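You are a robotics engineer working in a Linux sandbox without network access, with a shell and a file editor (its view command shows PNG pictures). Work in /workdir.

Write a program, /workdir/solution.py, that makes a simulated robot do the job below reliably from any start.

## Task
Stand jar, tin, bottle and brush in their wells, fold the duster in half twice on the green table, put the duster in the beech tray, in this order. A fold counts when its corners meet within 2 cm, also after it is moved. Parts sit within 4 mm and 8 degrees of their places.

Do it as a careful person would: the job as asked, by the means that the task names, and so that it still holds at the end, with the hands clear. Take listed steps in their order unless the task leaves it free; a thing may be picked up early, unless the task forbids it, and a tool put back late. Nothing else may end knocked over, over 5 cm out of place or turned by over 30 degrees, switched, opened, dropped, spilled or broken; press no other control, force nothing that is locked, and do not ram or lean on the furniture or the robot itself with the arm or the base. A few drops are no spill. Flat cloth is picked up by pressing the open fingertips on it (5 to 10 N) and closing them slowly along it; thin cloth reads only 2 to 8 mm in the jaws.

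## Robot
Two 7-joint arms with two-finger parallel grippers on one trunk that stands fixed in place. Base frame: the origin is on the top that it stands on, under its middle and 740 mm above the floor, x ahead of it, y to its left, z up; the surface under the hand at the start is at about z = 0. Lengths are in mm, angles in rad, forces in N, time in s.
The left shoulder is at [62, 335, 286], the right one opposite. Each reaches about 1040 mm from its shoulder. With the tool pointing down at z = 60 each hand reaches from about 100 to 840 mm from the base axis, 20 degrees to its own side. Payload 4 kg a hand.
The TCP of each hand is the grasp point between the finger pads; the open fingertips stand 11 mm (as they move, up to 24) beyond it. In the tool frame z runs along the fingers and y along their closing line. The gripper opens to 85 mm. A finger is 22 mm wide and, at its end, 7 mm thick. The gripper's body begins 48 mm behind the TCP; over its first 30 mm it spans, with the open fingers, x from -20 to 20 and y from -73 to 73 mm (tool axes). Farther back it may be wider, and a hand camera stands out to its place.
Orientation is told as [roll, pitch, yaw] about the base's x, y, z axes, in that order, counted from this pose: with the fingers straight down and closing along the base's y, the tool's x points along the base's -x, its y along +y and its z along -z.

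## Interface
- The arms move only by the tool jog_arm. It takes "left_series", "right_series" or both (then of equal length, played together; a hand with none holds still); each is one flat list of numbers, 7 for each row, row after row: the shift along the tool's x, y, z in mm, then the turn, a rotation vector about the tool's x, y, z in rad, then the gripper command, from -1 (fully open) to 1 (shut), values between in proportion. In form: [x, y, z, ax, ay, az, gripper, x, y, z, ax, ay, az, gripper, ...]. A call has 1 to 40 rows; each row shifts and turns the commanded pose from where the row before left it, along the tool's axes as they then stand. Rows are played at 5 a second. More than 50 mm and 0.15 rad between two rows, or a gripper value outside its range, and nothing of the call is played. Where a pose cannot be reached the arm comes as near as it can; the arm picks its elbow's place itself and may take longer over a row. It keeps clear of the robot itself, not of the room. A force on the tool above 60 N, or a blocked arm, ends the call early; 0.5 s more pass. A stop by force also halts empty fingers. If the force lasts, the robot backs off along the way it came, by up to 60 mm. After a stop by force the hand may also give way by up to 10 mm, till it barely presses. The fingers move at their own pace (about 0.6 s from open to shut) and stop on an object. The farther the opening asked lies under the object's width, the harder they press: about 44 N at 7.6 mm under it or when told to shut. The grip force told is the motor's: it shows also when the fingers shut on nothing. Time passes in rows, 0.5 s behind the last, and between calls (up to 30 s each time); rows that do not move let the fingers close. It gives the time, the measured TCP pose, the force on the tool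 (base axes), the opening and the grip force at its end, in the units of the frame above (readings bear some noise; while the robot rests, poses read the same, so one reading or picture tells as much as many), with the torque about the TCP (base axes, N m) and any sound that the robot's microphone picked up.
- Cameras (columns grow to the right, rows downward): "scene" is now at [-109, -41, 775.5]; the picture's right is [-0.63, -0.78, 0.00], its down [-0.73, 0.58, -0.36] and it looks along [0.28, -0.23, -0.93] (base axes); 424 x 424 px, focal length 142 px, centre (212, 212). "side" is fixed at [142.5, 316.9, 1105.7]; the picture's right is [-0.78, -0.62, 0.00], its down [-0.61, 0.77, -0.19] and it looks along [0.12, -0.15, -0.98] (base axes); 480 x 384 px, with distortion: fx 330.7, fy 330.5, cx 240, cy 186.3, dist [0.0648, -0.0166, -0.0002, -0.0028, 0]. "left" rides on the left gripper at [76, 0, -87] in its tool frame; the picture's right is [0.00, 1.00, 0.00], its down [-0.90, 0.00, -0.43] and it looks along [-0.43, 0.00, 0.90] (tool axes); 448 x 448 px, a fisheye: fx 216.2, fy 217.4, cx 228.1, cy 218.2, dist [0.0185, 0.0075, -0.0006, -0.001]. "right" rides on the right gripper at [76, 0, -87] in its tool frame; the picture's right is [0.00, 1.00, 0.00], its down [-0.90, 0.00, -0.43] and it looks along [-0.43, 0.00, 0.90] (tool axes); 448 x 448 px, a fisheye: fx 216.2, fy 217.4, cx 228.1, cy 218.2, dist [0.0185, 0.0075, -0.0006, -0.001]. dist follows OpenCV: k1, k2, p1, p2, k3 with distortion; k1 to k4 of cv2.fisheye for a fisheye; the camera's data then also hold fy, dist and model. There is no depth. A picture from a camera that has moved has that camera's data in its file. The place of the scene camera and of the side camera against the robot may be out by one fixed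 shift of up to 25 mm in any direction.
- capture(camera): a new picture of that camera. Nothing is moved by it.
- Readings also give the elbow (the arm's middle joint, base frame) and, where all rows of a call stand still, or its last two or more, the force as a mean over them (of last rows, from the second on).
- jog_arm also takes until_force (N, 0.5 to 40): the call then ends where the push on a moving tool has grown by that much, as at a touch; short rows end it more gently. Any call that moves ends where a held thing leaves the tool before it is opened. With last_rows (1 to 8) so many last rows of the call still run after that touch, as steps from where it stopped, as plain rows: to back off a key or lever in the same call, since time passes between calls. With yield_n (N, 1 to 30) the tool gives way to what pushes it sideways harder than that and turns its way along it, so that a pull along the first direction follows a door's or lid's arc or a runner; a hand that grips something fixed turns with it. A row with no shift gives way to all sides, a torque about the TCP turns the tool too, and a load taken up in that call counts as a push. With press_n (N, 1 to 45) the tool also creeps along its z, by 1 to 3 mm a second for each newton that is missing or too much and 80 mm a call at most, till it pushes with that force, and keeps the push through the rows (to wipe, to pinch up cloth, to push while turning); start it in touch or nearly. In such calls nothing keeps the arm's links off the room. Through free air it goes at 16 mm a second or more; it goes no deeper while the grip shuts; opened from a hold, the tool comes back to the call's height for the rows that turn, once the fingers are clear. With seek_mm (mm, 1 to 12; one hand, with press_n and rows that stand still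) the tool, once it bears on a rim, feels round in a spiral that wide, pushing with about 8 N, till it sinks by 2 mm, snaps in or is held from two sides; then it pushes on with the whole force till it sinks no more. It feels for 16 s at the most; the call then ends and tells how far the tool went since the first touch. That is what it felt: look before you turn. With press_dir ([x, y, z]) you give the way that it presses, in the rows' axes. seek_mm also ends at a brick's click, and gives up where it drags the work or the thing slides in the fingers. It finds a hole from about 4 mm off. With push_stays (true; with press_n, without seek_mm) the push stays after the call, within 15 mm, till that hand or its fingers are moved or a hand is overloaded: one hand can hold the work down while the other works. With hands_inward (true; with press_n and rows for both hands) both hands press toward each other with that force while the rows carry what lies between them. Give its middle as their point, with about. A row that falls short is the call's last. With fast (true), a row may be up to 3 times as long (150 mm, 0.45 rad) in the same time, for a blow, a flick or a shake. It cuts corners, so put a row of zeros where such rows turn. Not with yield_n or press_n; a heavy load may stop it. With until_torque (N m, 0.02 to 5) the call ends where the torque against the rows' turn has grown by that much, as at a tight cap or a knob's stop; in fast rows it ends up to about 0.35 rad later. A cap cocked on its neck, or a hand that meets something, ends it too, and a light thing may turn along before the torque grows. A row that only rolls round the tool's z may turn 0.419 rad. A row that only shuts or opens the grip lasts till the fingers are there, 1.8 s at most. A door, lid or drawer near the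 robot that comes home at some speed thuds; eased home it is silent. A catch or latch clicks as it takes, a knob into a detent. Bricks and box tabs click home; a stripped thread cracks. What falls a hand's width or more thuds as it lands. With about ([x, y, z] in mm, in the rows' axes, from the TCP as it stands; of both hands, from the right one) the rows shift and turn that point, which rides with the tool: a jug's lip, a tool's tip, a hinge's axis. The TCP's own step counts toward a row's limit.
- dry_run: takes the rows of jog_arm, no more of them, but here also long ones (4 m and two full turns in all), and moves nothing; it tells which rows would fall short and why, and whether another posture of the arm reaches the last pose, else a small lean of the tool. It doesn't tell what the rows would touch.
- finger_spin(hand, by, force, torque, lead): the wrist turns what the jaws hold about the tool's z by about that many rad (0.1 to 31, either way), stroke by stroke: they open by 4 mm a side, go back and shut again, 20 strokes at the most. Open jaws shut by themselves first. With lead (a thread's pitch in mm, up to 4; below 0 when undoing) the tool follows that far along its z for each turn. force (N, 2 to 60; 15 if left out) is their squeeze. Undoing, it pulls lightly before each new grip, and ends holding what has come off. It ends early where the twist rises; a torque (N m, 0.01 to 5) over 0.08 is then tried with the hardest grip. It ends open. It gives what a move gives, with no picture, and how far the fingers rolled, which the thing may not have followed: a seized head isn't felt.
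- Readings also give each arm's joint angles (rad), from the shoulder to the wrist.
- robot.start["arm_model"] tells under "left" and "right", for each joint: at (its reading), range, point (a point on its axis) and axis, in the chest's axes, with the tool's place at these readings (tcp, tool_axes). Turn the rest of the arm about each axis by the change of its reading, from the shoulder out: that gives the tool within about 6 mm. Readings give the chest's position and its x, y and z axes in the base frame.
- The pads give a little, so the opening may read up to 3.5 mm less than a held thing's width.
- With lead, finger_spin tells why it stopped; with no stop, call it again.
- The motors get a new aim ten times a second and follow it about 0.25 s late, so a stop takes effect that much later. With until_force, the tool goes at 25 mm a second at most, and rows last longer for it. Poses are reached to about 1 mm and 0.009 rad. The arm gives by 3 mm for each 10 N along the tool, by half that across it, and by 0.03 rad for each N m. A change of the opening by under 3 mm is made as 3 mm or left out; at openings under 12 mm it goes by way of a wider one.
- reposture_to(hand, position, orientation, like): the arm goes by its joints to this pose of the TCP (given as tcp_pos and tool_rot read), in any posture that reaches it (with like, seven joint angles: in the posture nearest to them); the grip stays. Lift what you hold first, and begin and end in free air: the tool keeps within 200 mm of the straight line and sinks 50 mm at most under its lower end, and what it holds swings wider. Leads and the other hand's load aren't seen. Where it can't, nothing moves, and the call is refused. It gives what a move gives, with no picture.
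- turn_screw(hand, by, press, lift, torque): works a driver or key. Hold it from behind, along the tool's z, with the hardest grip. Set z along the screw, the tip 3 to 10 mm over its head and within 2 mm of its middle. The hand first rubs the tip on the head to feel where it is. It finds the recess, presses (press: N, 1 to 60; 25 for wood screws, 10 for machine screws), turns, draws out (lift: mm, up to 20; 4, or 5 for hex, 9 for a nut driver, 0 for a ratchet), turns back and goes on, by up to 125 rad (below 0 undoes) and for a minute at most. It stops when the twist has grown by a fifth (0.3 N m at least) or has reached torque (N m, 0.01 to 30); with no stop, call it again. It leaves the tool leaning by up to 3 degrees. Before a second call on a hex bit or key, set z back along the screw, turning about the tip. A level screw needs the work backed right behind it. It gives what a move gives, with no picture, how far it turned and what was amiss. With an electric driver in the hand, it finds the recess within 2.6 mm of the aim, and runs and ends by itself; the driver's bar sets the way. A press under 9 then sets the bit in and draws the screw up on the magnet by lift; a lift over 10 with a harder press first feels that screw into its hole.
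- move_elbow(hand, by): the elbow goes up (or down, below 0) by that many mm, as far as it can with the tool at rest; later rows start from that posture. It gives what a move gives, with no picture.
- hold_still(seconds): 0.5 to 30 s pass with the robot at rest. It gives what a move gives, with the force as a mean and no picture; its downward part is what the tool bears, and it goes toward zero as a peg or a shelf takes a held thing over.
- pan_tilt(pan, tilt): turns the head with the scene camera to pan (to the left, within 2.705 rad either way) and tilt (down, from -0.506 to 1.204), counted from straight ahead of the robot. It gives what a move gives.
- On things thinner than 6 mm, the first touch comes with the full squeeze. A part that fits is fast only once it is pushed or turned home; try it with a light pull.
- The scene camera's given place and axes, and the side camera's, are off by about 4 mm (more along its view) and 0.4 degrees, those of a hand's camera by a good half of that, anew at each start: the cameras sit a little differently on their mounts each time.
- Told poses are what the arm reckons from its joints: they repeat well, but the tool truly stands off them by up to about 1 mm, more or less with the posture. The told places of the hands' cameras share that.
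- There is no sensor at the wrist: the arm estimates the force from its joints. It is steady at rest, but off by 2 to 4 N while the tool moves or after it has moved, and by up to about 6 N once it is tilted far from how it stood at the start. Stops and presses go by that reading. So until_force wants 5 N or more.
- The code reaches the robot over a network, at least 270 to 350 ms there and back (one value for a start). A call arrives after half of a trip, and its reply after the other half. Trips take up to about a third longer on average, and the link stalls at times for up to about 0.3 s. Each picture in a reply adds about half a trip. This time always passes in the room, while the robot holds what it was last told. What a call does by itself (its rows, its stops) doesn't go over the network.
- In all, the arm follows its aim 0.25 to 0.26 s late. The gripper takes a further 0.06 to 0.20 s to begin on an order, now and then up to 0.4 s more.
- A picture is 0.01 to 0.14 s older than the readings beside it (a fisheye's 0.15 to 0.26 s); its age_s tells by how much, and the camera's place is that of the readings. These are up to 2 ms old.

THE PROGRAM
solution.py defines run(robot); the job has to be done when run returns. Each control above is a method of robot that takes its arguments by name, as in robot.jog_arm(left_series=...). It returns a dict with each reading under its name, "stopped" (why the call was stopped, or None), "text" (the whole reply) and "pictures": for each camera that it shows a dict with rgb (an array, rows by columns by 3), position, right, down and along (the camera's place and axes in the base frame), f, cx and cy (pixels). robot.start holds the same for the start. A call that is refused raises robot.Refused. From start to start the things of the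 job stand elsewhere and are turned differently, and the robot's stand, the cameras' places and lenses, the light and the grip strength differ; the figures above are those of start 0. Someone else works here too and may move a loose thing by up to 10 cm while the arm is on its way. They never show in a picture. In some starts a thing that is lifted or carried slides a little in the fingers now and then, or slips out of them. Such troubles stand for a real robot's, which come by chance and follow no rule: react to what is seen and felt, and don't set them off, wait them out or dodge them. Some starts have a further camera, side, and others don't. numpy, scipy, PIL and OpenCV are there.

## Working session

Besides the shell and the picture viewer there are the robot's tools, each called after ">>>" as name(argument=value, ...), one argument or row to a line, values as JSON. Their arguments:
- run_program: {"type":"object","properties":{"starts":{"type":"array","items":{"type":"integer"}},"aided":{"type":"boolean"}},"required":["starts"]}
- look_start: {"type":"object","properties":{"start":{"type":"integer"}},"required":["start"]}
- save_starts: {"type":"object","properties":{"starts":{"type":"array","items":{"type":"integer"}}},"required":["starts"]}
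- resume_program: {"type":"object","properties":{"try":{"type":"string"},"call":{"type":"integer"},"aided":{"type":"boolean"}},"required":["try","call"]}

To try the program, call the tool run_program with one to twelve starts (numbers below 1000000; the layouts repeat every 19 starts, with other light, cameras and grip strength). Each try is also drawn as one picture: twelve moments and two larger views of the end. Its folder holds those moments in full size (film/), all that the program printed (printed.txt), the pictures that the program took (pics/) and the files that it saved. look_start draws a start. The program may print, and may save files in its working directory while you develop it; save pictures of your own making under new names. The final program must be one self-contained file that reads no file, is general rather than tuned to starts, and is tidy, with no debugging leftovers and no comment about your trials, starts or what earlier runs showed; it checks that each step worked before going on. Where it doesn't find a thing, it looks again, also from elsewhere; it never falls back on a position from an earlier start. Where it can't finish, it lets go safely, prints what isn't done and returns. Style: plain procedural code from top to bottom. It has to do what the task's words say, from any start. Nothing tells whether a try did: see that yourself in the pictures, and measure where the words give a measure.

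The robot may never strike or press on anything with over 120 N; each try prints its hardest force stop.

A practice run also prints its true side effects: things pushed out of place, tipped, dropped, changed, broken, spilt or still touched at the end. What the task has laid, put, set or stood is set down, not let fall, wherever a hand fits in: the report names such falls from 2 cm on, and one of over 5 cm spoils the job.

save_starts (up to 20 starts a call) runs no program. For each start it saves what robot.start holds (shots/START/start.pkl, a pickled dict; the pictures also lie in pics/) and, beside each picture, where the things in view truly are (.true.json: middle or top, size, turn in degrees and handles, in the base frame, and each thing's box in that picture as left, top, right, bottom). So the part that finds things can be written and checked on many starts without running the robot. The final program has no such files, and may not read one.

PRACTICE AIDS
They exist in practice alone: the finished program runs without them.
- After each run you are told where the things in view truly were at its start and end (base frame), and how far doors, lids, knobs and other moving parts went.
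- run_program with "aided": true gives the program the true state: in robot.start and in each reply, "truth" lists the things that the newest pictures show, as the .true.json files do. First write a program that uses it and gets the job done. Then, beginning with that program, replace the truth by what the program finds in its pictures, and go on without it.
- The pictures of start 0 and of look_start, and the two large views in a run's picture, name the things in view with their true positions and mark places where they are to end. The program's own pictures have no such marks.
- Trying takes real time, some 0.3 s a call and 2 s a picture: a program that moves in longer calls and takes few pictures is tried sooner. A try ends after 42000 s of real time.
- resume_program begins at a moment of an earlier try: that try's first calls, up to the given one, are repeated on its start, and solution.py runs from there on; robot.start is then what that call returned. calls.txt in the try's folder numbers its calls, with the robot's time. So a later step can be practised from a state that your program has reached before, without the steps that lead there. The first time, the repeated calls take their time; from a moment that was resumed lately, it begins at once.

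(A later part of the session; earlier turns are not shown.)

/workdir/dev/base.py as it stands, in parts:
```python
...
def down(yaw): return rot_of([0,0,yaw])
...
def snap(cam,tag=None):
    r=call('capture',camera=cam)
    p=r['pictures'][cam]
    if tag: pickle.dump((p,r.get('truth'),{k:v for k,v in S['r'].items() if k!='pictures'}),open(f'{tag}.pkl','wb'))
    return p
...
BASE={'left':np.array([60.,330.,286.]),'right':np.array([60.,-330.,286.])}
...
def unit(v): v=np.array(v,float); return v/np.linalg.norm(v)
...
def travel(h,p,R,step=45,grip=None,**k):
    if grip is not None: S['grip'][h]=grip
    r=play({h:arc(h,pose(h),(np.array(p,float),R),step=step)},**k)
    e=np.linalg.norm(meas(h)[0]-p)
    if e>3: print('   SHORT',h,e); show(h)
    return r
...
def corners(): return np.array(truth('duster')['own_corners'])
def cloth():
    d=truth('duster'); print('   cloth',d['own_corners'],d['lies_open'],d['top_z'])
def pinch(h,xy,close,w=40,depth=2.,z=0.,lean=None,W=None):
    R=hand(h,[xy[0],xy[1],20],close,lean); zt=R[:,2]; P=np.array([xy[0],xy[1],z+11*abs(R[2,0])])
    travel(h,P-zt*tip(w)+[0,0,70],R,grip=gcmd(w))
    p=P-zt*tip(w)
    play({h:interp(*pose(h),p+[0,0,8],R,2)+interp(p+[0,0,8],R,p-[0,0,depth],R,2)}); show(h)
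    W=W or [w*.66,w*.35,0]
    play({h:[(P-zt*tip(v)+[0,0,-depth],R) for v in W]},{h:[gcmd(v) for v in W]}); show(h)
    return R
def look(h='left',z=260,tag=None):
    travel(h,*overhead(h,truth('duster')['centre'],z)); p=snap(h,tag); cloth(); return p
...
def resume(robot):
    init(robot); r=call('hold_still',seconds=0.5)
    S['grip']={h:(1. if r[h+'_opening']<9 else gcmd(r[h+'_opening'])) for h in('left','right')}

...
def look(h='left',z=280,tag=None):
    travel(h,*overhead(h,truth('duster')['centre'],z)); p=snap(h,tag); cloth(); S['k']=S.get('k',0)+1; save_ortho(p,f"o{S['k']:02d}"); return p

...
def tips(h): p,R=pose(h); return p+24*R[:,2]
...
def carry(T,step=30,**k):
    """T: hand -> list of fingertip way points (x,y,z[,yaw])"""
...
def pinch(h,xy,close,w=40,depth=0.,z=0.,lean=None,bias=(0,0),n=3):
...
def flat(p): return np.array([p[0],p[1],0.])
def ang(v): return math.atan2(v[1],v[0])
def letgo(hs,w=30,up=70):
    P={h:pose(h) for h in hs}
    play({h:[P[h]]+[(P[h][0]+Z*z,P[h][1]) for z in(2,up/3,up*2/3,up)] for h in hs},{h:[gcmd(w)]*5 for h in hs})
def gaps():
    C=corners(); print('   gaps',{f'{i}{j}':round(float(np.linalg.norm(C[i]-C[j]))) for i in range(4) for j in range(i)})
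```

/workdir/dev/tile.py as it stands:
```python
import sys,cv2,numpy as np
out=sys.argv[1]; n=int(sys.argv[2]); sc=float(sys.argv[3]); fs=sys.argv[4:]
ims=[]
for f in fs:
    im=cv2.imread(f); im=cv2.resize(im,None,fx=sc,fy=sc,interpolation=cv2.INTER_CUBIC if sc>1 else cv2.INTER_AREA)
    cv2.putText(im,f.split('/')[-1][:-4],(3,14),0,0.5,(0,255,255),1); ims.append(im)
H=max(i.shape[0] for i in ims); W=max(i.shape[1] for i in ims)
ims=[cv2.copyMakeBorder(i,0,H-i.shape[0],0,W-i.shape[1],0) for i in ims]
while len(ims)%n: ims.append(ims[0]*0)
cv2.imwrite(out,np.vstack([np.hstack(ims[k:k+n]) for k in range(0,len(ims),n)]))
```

View /workdir/out/t.png

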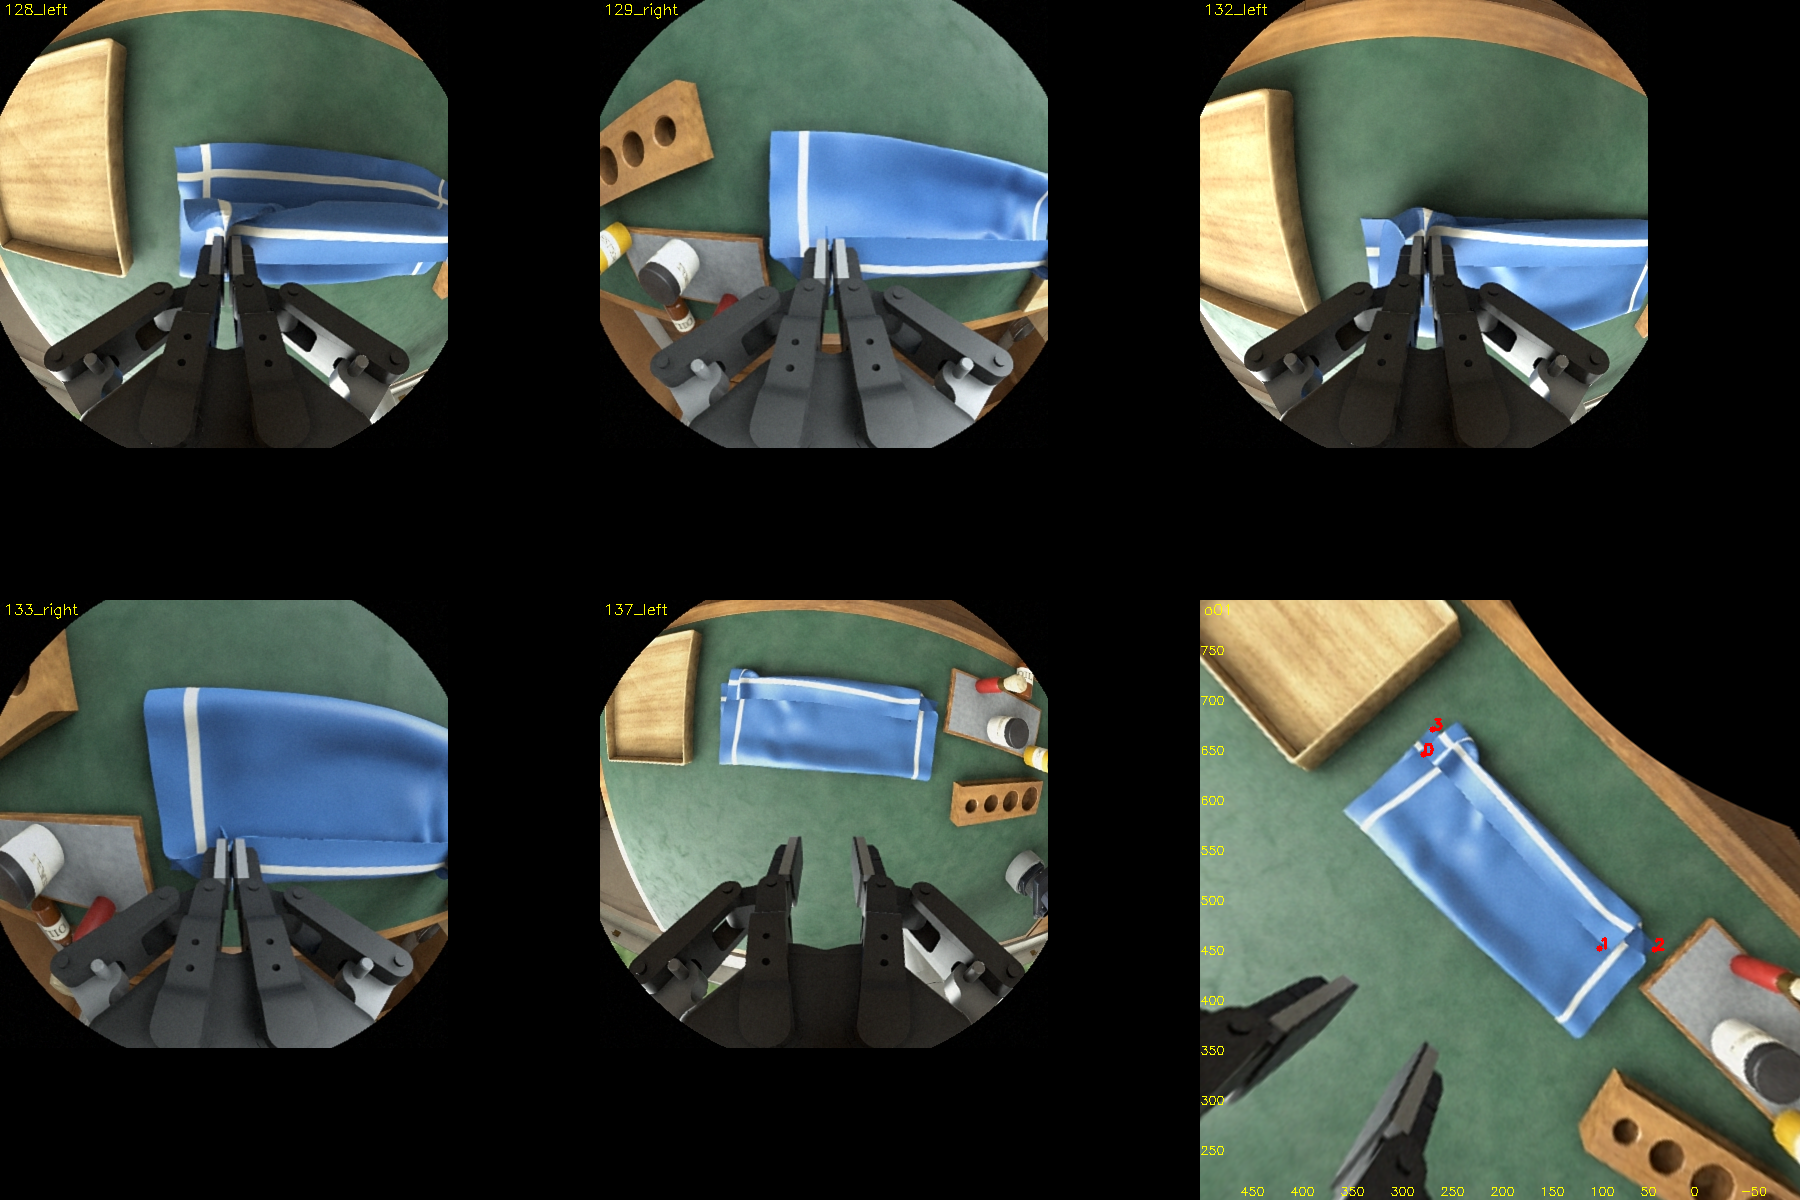

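```bash
cd /workdir && cat > dev/e13.py <<'EOF'
def run(robot):
    resume(robot)
    snap('left'); C=corners()
    e=unit(flat(C[0]-C[1])); n=np.array([e[1],-e[0],0]); print(n)
    travel('left',[430,520,250],down(np.pi))
    pinch('left',((C[0]+C[3])/2-e*16)[:2],ang(n),w=36); cloth()
    pinch('right',((C[0]+C[3])/2-e*294)[:2],ang(n),w=36); cloth()
    t={h:flat(tips(h)) for h in BASE}
    carry({h:[t[h]+Z*60,t[h]-n*40+Z*140,t[h]-n*100+Z*180] for h in t},step=25); cloth(); snap('left'); snap('scene')
    carry({h:[t[h]+n*s+Z*z for s,z in((-70,155),(0,125),(70,70),(130,25),(155,10))] for h in t},step=20); cloth(); snap('left'); snap('right')
    letgo(list(BASE)); cloth(); gaps()
    travel('right',[300,-60,330],down(np.pi))
    look(z=220)
EOF
cat dev/base.py dev/e13.py > solution.py
cat > dev/v.sh <<'EOF'
cd /workdir; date; d=$(ls -d runs/* | tail -n 1); python3 dev/tile.py out/t.png ${2:-3} ${3:-1} $(ls $d/pics/*.png | tail -n ${1:-5}) $(ls $d/o*.png)
EOF
```

```text
(no output)
```

>>> resume_program(
  try="013_start9",
  call=83,
  aided=true,
)

```text
start 9: the program ran to its end; ended at 218 s after 19 calls; force stops 0; side effects: none; picture: runs/015_start9/film.png
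truly, at the start (base frame, mm): oak holder middle [246.0, 18.0, 14.0], turned 58.0 degrees; beeswax jar middle [361.0, -27.0, 35.0], turned 114.0 degrees; polish tin middle [276.0, -83.0, 43.0], turned -30.0 degrees; oil bottle middle [410.0, -137.0, 15.0], turned -135.0 degrees; stubby brush middle [435.0, -33.0, 53.0], turned -133.0 degrees; duster middle [639.0, 600.0, 24.0], its own corners [[613.0, 649.0, 6.0], [717.0, 640.0, 4.0], [720.0, 562.0, 1.0], [525.0, 562.0, 11.0]], 20% lying open; green table top [230.0, 209.0, 0.0], turned 45.0 degrees; beech tray top [736.0, 378.0, 4.0], turned 44.0 degrees; polish board middle [371.0, -46.0, 4.0], turned 45.0 degrees; beech tray middle [736.0, 378.0, 13.0], turned 44.0 degrees
truly, at the end (base frame, mm): oak holder middle [246.0, 18.0, 14.0], turned 58.0 degrees; beeswax jar middle [361.0, -27.0, 35.0], turned 114.0 degrees; polish tin middle [276.0, -83.0, 43.0], turned -30.0 degrees; oil bottle middle [410.0, -137.0, 15.0], turned -135.0 degrees; stubby brush middle [435.0, -33.0, 53.0], turned -133.0 degrees; duster middle [516.0, 163.0, 3.0], its own corners [[572.0, 330.0, 2.0], [355.0, 101.0, 3.0], [363.0, 94.0, 1.0], [576.0, 325.0, 1.0]], 51% lying open; green table top [230.0, 209.0, 0.0], turned 45.0 degrees; beech tray top [768.0, 381.0, 4.0], turned 42.0 degrees; polish board middle [371.0, -46.0, 4.0], turned 45.0 degrees
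[ 0.7321129  -0.68118331  0.        ]
    left [547.1 324.3  22.2] [547.5, 324.4, 24.8] [0.0, 0.002, -2.323] F [-0.6, -1.0, 3.1] open 36.0 ff 0.2 [-0.126, 0.799, -0.216, 1.7, 0.255, 0.668, -1.045]
    left [547.1 324.3  24. ] [548.1, 324.4, 25.9] [0.002, 0.0, -2.323] F [1.0, -0.8, 2.5] open 2.5 ff 34.8 [-0.129, 0.798, -0.218, 1.7, 0.251, 0.67, -1.04]
['time_s: 187.0', "left joints allow a turn about the tool's z of: [4.887, -3.142]"]
   cloth [[467.0, 439.0, 1.0], [236.0, 221.0, 2.0], [440.0, 35.0, 1.0], [663.0, 246.0, 1.0]] 0.92 19.0
    right [357.7 120.8  22.2] [358.0, 122.0, 24.5] [-0.005, 0.005, -2.323] F [0.3, 1.7, 3.0] open 36.3 ff 0.1 [0.911, 0.871, -0.124, 1.501, 0.129, 0.771, -0.265]
    right [357.7 120.8  24. ] [357.7, 122.1, 26.0] [-0.004, 0.007, -2.323] F [0.8, 1.1, 2.8] open 2.5 ff 34.8 [0.915, 0.867, -0.122, 1.503, 0.129, 0.771, -0.267]
['time_s: 199.3', "right joints allow a turn about the tool's z of: [3.665, -4.014]"]
   cloth [[463.0, 437.0, 1.0], [244.0, 208.0, 2.0], [440.0, 35.0, 1.0], [662.0, 243.0, 1.0]] 0.89 22.0
   cloth [[477.0, 414.0, 38.0], [269.0, 180.0, 39.0], [278.0, 171.0, 45.0], [486.0, 402.0, 39.0]] 0.1 196.0
   cloth [[573.0, 330.0, 3.0], [355.0, 99.0, 3.0], [363.0, 93.0, 1.0], [576.0, 325.0, 1.0]] 0.5 26.0
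   cloth [[572.0, 330.0, 2.0], [355.0, 101.0, 3.0], [363.0, 94.0, 1.0], [576.0, 325.0, 1.0]] 0.51 21.0
   gaps {'10': 315, '20': 315, '21': 11, '30': 6, '31': 315, '32': 314}
   cloth [[572.0, 330.0, 2.0], [355.0, 101.0, 3.0], [363.0, 94.0, 1.0], [576.0, 325.0, 1.0]] 0.51 21.0
```

```bash
sh /workdir/dev/v.sh 5
```

```text
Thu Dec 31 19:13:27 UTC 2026
```

View /workdir/out/t.png

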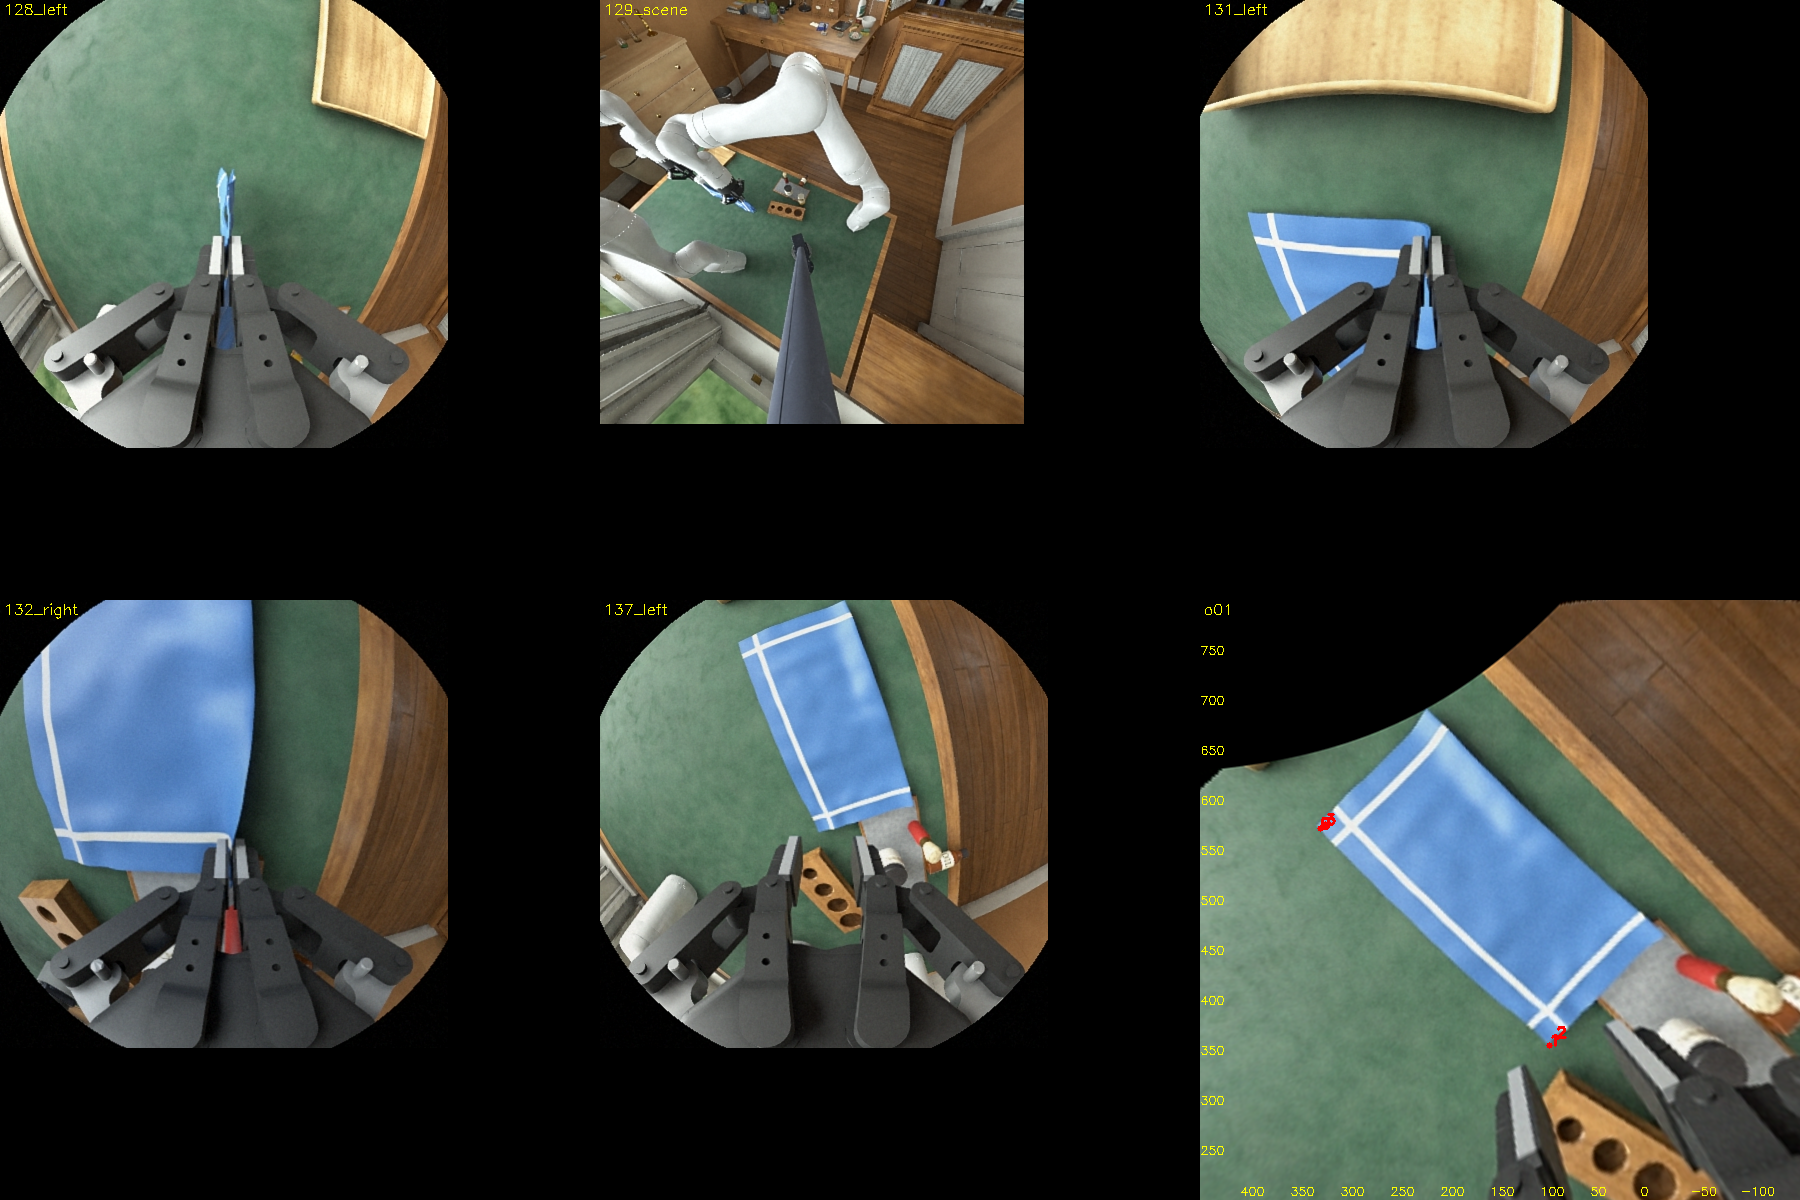

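```bash
cd /workdir && tail -n 3 runs/015_start9/calls.txt; cat > dev/e14.py <<'EOF'
def run(robot):
    resume(robot)
    snap('left'); C=corners()
    e=unit(flat(C[0]-C[1])); n=np.array([e[1],-e[0],0]); print(n)
    c=flat(C.mean(0))+n*72
    pinch('left',c[:2],ang(e),w=40,z=1); cloth()
    t={h:flat(tips(h)) for h in ['left']}
    carry({h:[t[h]+Z*60,t[h]-e*40+Z*140,t[h]-e*100+Z*180] for h in t},step=25); cloth(); snap('left'); snap('right')
    carry({h:[t[h]+e*s+Z*z for s,z in((-70,155),(0,125),(70,70),(120,25),(135,12))] for h in t},step=20); cloth(); snap('left'); snap('right')
    letgo(list(t)); cloth(); gaps()
    look(z=180)
EOF
cat dev/base.py dev/e14.py > solution.py
```

```text
100 214.4 s jog_arm
101 217.3 s jog_arm
102 217.7 s capture
```

>>> resume_program(
  try="015_start9",
  call=102,
  aided=true,
)

```text
start 9: the program ran to its end; ended at 240 s after 14 calls; force stops 0; side effects: none; picture: runs/016_start9/film.png
truly, at the start (base frame, mm): oak holder middle [246.0, 18.0, 14.0], turned 58.0 degrees; beeswax jar middle [361.0, -27.0, 35.0], turned 114.0 degrees; polish tin middle [276.0, -83.0, 43.0], turned -30.0 degrees; oil bottle middle [410.0, -137.0, 15.0], turned -135.0 degrees; stubby brush middle [435.0, -33.0, 53.0], turned -133.0 degrees; duster middle [639.0, 600.0, 24.0], its own corners [[613.0, 649.0, 6.0], [717.0, 640.0, 4.0], [720.0, 562.0, 1.0], [525.0, 562.0, 11.0]], 20% lying open; green table top [230.0, 209.0, 0.0], turned 45.0 degrees; beech tray top [736.0, 378.0, 4.0], turned 44.0 degrees; polish board middle [371.0, -46.0, 4.0], turned 45.0 degrees; beech tray middle [736.0, 378.0, 13.0], turned 44.0 degrees
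truly, at the end (base frame, mm): oak holder middle [246.0, 18.0, 14.0], turned 58.0 degrees; beeswax jar middle [361.0, -27.0, 35.0], turned 114.0 degrees; polish tin middle [276.0, -83.0, 43.0], turned -30.0 degrees; oil bottle middle [410.0, -137.0, 15.0], turned -135.0 degrees; stubby brush middle [435.0, -33.0, 53.0], turned -133.0 degrees; duster middle [570.0, 204.0, 8.0], its own corners [[467.0, 208.0, 1.0], [464.0, 187.0, 3.0], [478.0, 162.0, 2.0], [473.0, 170.0, 1.0]], 27% lying open; green table top [230.0, 209.0, 0.0], turned 45.0 degrees; beech tray top [768.0, 381.0, 4.0], turned 42.0 degrees; polish board middle [371.0, -46.0, 4.0], turned 45.0 degrees; beech tray middle [768.0, 381.0, 13.0], turned 42.0 degrees
[ 0.72586939 -0.68783256  0.        ]
    left [518.8 163.   22.7] [518.2, 162.7, 24.3] [0.002, 0.0, 2.381] F [1.8, -0.6, 3.5] open 40.3 ff 0.4 [0.002, 0.876, -0.565, 1.689, 0.634, 0.768, -0.113]
    left [518.8 163.   25. ] [518.2, 162.0, 26.4] [-0.002, -0.002, 2.377] F [2.0, -1.0, 1.8] open 1.9 ff 34.6 [0.003, 0.873, -0.565, 1.688, 0.632, 0.773, -0.11]
['time_s: 226.6', "left joints allow a turn about the tool's z of: [3.491, -4.189]"]
   cloth [[567.0, 313.0, 2.0], [370.0, 105.0, 3.0], [375.0, 98.0, 1.0], [579.0, 312.0, 1.0]] 0.45 44.0
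   cloth [[423.0, 149.0, 31.0], [391.0, 107.0, 34.0], [415.0, 97.0, 18.0], [424.0, 123.0, 19.0]] 0.11 198.0
   cloth [[470.0, 212.0, 1.0], [468.0, 192.0, 2.0], [480.0, 167.0, 2.0], [476.0, 174.0, 1.0]] 0.26 30.0
   cloth [[467.0, 208.0, 1.0], [464.0, 187.0, 3.0], [478.0, 162.0, 2.0], [473.0, 170.0, 1.0]] 0.27 23.0
   gaps {'10': 21, '20': 47, '21': 29, '30': 38, '31': 19, '32': 9}
   cloth [[467.0, 208.0, 1.0], [464.0, 187.0, 3.0], [478.0, 162.0, 2.0], [473.0, 170.0, 1.0]] 0.27 23.0
```

```bash
sh /workdir/dev/v.sh 5
```

```text
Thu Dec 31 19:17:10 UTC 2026
```

View /workdir/out/t.png

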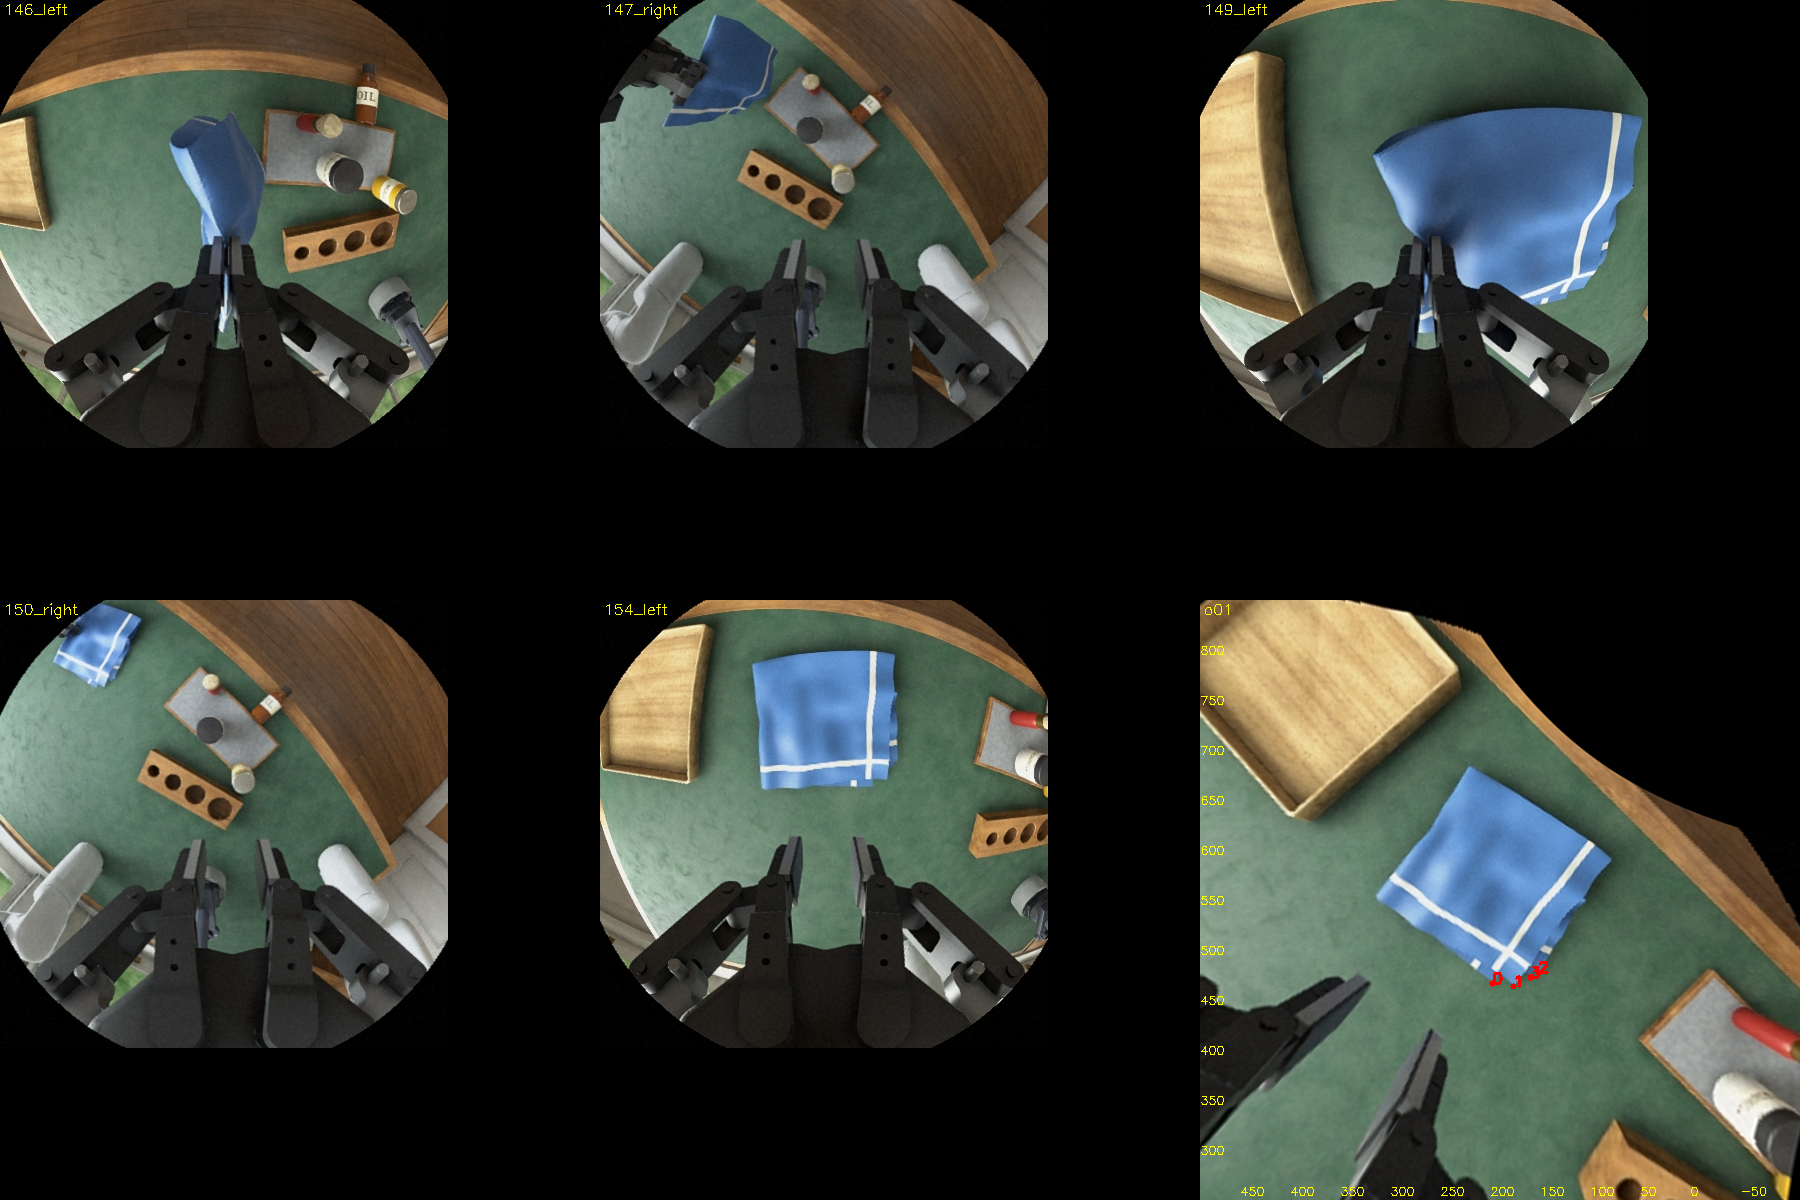

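```bash
cd /workdir && cat > dev/e15.py <<'EOF'
def run(robot):
    resume(robot)
    for w,depth,inset in((40,2.5,14),(56,1.5,14),(40,5,14),(70,3,14)):
        snap('left'); C=corners()
        e=unit(flat(C[0]-C[1])); n=np.array([e[1],-e[0],0])
        c=flat(C.mean(0))+n*inset
        print('TEST',w,depth,inset)
        pinch('left',c[:2],ang(e),w=w,depth=depth); cloth()
        t={h:flat(tips(h)) for h in ['left']}
        carry({h:[t[h]+Z*45] for h in t},step=25); cloth(); snap('left')
        carry({h:[t[h]+Z*8] for h in t},step=25)
        letgo(list(t)); cloth(); gaps()
    look(z=180)
EOF
cat dev/base.py dev/e15.py > solution.py
```

```text
(no output)
```

>>> resume_program(
  try="015_start9",
  call=102,
  aided=true,
)

```text
start 9: the program ran to its end; ended at 269 s after 35 calls; force stops 0; side effects: none; picture: runs/017_start9/film.png
truly, at the start (base frame, mm): oak holder middle [246.0, 18.0, 14.0], turned 58.0 degrees; beeswax jar middle [361.0, -27.0, 35.0], turned 114.0 degrees; polish tin middle [276.0, -83.0, 43.0], turned -30.0 degrees; oil bottle middle [410.0, -137.0, 15.0], turned -135.0 degrees; stubby brush middle [435.0, -33.0, 53.0], turned -133.0 degrees; duster middle [639.0, 600.0, 24.0], its own corners [[613.0, 649.0, 6.0], [717.0, 640.0, 4.0], [720.0, 562.0, 1.0], [525.0, 562.0, 11.0]], 20% lying open; green table top [230.0, 209.0, 0.0], turned 45.0 degrees; beech tray top [736.0, 378.0, 4.0], turned 44.0 degrees; polish board middle [371.0, -46.0, 4.0], turned 45.0 degrees; beech tray middle [736.0, 378.0, 13.0], turned 44.0 degrees
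truly, at the end (base frame, mm): oak holder middle [246.0, 18.0, 14.0], turned 58.0 degrees; beeswax jar middle [361.0, -27.0, 35.0], turned 114.0 degrees; polish tin middle [276.0, -83.0, 43.0], turned -30.0 degrees; oil bottle middle [410.0, -137.0, 15.0], turned -135.0 degrees; stubby brush middle [435.0, -33.0, 53.0], turned -133.0 degrees; duster middle [493.0, 191.0, 7.0], its own corners [[438.0, 284.0, 2.0], [386.0, 221.0, 4.0], [388.0, 221.0, 1.0], [439.0, 278.0, 1.0]], 35% lying open; green table top [230.0, 209.0, 0.0], turned 45.0 degrees; beech tray top [768.0, 381.0, 4.0], turned 42.0 degrees; polish board middle [371.0, -46.0, 4.0], turned 45.0 degrees; beech tray middle [768.0, 381.0, 13.0], turned 42.0 degrees
allow a turn about the tool's z of: [3.665, -4.538]"]
   cloth [[506.0, 318.0, 3.0], [360.0, 166.0, 4.0], [361.0, 157.0, 1.0], [511.0, 314.0, 1.0]] 0.44 38.0
   cloth [[485.0, 309.0, 3.0], [367.0, 176.0, 2.0], [366.0, 167.0, 1.0], [490.0, 306.0, 1.0]] 0.4 78.0
   cloth [[485.0, 317.0, 2.0], [363.0, 172.0, 3.0], [364.0, 164.0, 1.0], [485.0, 311.0, 1.0]] 0.41 47.0
   gaps {'10': 189, '20': 195, '21': 8, '30': 6, '31': 185, '32': 190}
TEST 40 5 14
    left [435.  232.   16.7] [435.5, 231.7, 23.8] [-0.002, 0.003, 2.436] F [-0.7, 1.0, 15.4] open 40.9 ff 2.4 [-0.094, 0.73, -0.497, 2.044, 0.679, 0.531, -0.194]
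    left [435. 232.  19.] [436.9, 231.7, 25.3] [-0.006, 0.009, 2.442] F [2.1, 0.5, 11.8] open 0.0 ff 28.4 [-0.093, 0.723, -0.494, 2.044, 0.679, 0.529, -0.197]
['time_s: 250.9', "left joints allow a turn about the tool's z of: [3.84, -4.538]"]
   cloth [[465.0, 305.0, 2.0], [373.0, 194.0, 7.0], [374.0, 192.0, 1.0], [465.0, 298.0, 1.0]] 0.4 54.0
[22] jog_arm wall 4.0 t=252.1 stopped=stopped in row 2 (left hand): the held thing left the tool; the commanded pose is now the measured one
   RESYNC left [ 0.7625875  -0.61334949 -0.2       ] ["left joints allow a turn about the tool's z of: [3.84, -4.538]", 'stopped in row 2 (left hand): the held thing left the tool; the commanded pose is now the measured one']
   cloth [[465.0, 306.0, 2.0], [367.0, 187.0, 6.0], [369.0, 185.0, 1.0], [465.0, 300.0, 1.0]] 0.4 56.0
   cloth [[465.0, 306.0, 2.0], [365.0, 184.0, 6.0], [368.0, 183.0, 1.0], [465.0, 300.0, 1.0]] 0.4 56.0
   gaps {'10': 158, '20': 157, '21': 6, '30': 6, '31': 153, '32': 152}
TEST 70 3 14
    left [426.6 234.4  12.7] [427.0, 234.3, 17.7] [0.0, 0.004, 2.449] F [-3.0, -0.7, 13.7] open 71.6 ff 4.8 [-0.08, 0.728, -0.468, 2.075, 0.686, 0.49, -0.213]
    left [426.6 234.4  21. ] [428.1, 233.4, 26.3] [0.002, 0.007, 2.45] F [0.1, -0.5, 11.4] open 23.6 ff 4.8 [-0.096, 0.712, -0.49, 2.07, 0.667, 0.511, -0.195]
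['time_s: 261.2', "left joints allow a turn about the tool's z of: [3.84, -4.538]"]
   cloth [[445.0, 287.0, 6.0], [382.0, 204.0, 8.0], [384.0, 200.0, 1.0], [446.0, 280.0, 1.0]] 0.37 35.0
   cloth [[438.0, 284.0, 2.0], [401.0, 230.0, 10.0], [401.0, 232.0, 6.0], [439.0, 277.0, 1.0]] 0.34 56.0
   cloth [[438.0, 284.0, 2.0], [386.0, 221.0, 4.0], [388.0, 221.0, 1.0], [439.0, 278.0, 1.0]] 0.35 35.0
   gaps {'10': 82, '20': 80, '21': 4, '30': 6, '31': 78, '32': 76}
   cloth [[438.0, 284.0, 2.0], [386.0, 221.0, 4.0], [388.0, 221.0, 1.0], [439.0, 278.0, 1.0]] 0.35 35.0
```

```bash
sh /workdir/dev/v.sh 8 4
```

```text
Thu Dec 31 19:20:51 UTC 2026
```

View /workdir/out/t.png

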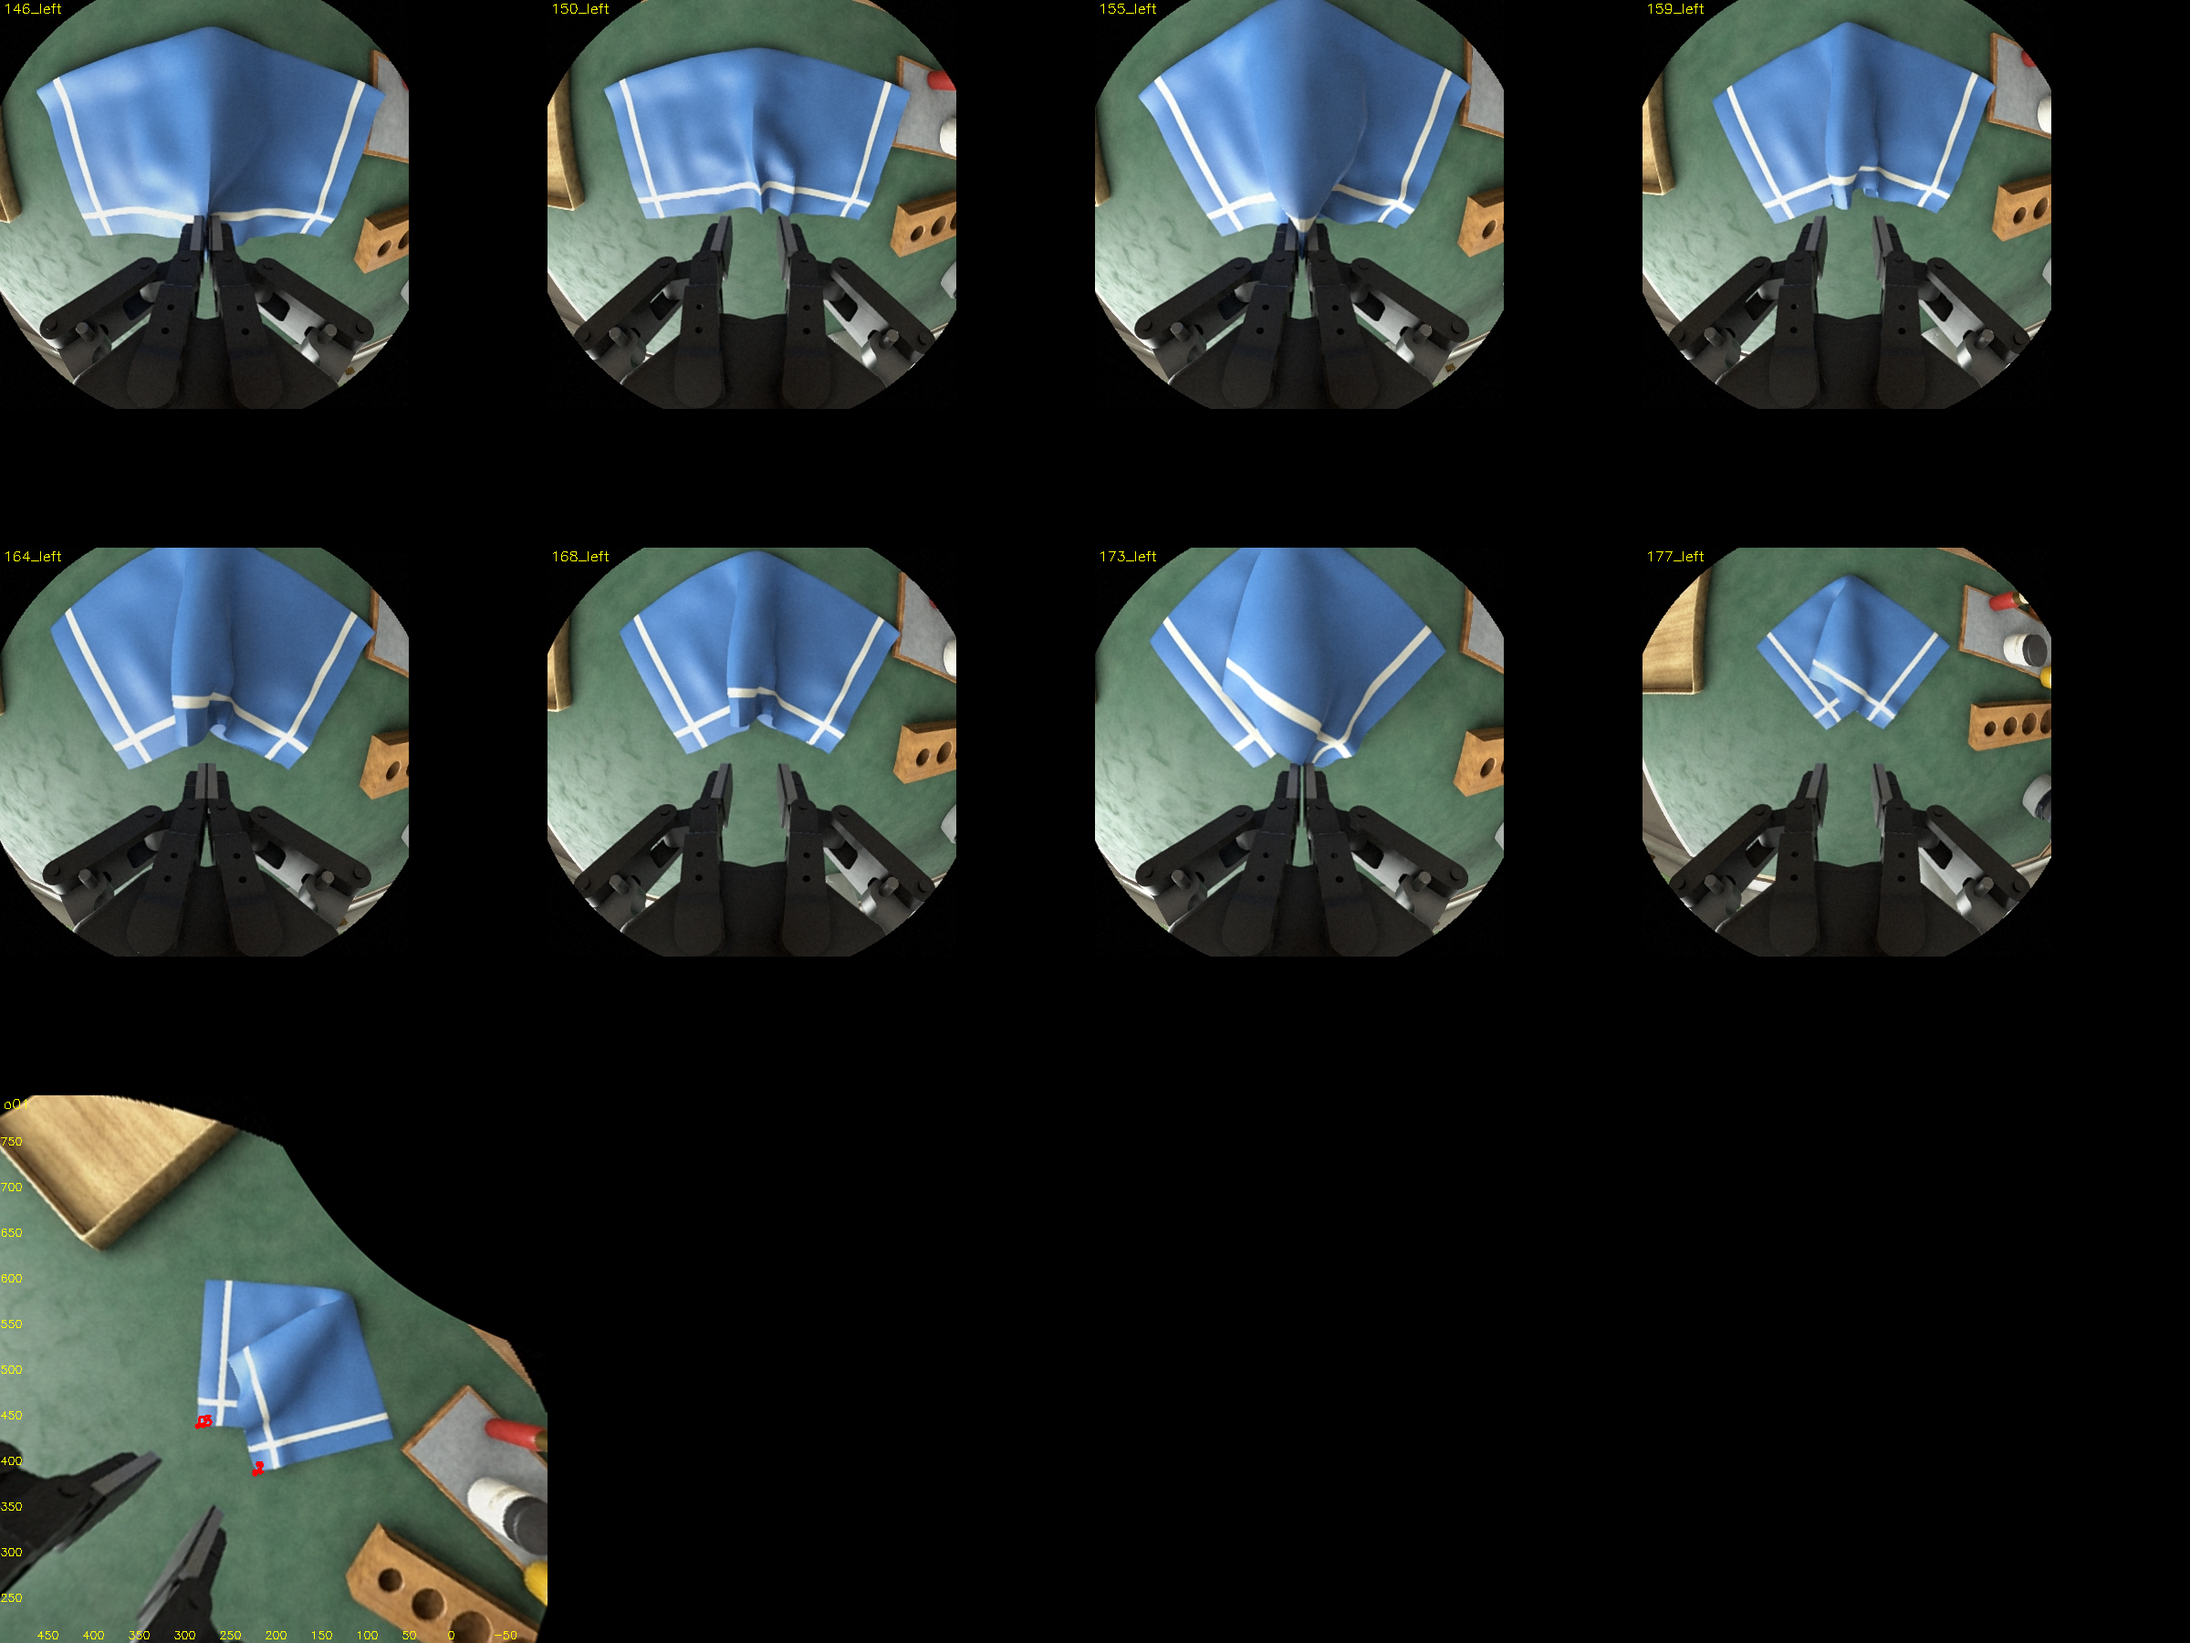

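```bash
cd /workdir && head -n 16 runs/017_start9/printed.txt | cut -c1-170; sed -n 4,8p runs/016_start9/printed.txt
```

```text
TEST 40 2.5 14
    left [476.7 202.9  19.2] [476.2, 202.3, 24.5] [0.0, -0.003, 2.379] F [-1.0, 0.3, 10.1] open 40.9 ff 0.8 [-0.061, 0.798, -0.539, 1.874, 0.651, 0.654, -0.115]
    left [476.7 202.9  21.5] [477.8, 202.6, 26.6] [-0.003, -0.004, 2.377] F [1.4, -0.2, 9.3] open 3.1 ff 35.3 [-0.059, 0.794, -0.539, 1.873, 0.649, 0.658, -0.113]
['time_s: 227.4', "left joints allow a turn about the tool's z of: [3.665, -4.363]"]
   cloth [[547.0, 326.0, 3.0], [357.0, 133.0, 3.0], [363.0, 124.0, 1.0], [552.0, 322.0, 1.0]] 0.47 21.0
   cloth [[530.0, 324.0, 3.0], [357.0, 145.0, 2.0], [361.0, 134.0, 1.0], [535.0, 320.0, 1.0]] 0.45 60.0
   cloth [[538.0, 329.0, 3.0], [356.0, 141.0, 3.0], [359.0, 131.0, 2.0], [542.0, 325.0, 1.0]] 0.47 30.0
   gaps {'10': 262, '20': 267, '21': 10, '30': 6, '31': 262, '32': 267}
TEST 56 1.5 14
    left [458.8 221.8  17.5] [458.5, 221.3, 21.8] [0.0, -0.002, 2.368] F [-0.6, -0.6, 9.6] open 56.7 ff 1.8 [-0.089, 0.77, -0.518, 1.957, 0.668, 0.593, -0.106]
    left [458.8 221.8  22.5] [459.5, 220.9, 26.4] [0.0, 0.002, 2.368] F [2.0, -1.6, 8.9] open 3.7 ff 34.9 [-0.096, 0.763, -0.529, 1.953, 0.658, 0.602, -0.098]
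['time_s: 239.1', "left joints allow a turn about the tool's z of: [3.665, -4.538]"]
   cloth [[506.0, 318.0, 3.0], [360.0, 166.0, 4.0], [361.0, 157.0, 1.0], [511.0, 314.0, 1.0]] 0.44 38.0
   cloth [[485.0, 309.0, 3.0], [367.0, 176.0, 2.0], [366.0, 167.0, 1.0], [490.0, 306.0, 1.0]] 0.4 78.0
   cloth [[485.0, 317.0, 2.0], [363.0, 172.0, 3.0], [364.0, 164.0, 1.0], [485.0, 311.0, 1.0]] 0.41 47.0
   gaps {'10': 189, '20': 195, '21': 8, '30': 6, '31': 185, '32': 190}
['time_s: 226.6', "left joints allow a turn about the tool's z of: [3.491, -4.189]"]
   cloth [[567.0, 313.0, 2.0], [370.0, 105.0, 3.0], [375.0, 98.0, 1.0], [579.0, 312.0, 1.0]] 0.45 44.0
   cloth [[423.0, 149.0, 31.0], [391.0, 107.0, 34.0], [415.0, 97.0, 18.0], [424.0, 123.0, 19.0]] 0.11 198.0
   cloth [[470.0, 212.0, 1.0], [468.0, 192.0, 2.0], [480.0, 167.0, 2.0], [476.0, 174.0, 1.0]] 0.26 30.0
   cloth [[467.0, 208.0, 1.0], [464.0, 187.0, 3.0], [478.0, 162.0, 2.0], [473.0, 170.0, 1.0]] 0.27 23.0
```

```bash
cd /workdir && sed -i 's/w=40,z=1)/w=46,depth=2.5)/; s/n\*72/n*66/' dev/e14.py && cat dev/base.py dev/e14.py > solution.py
```

```text
(no output)
```

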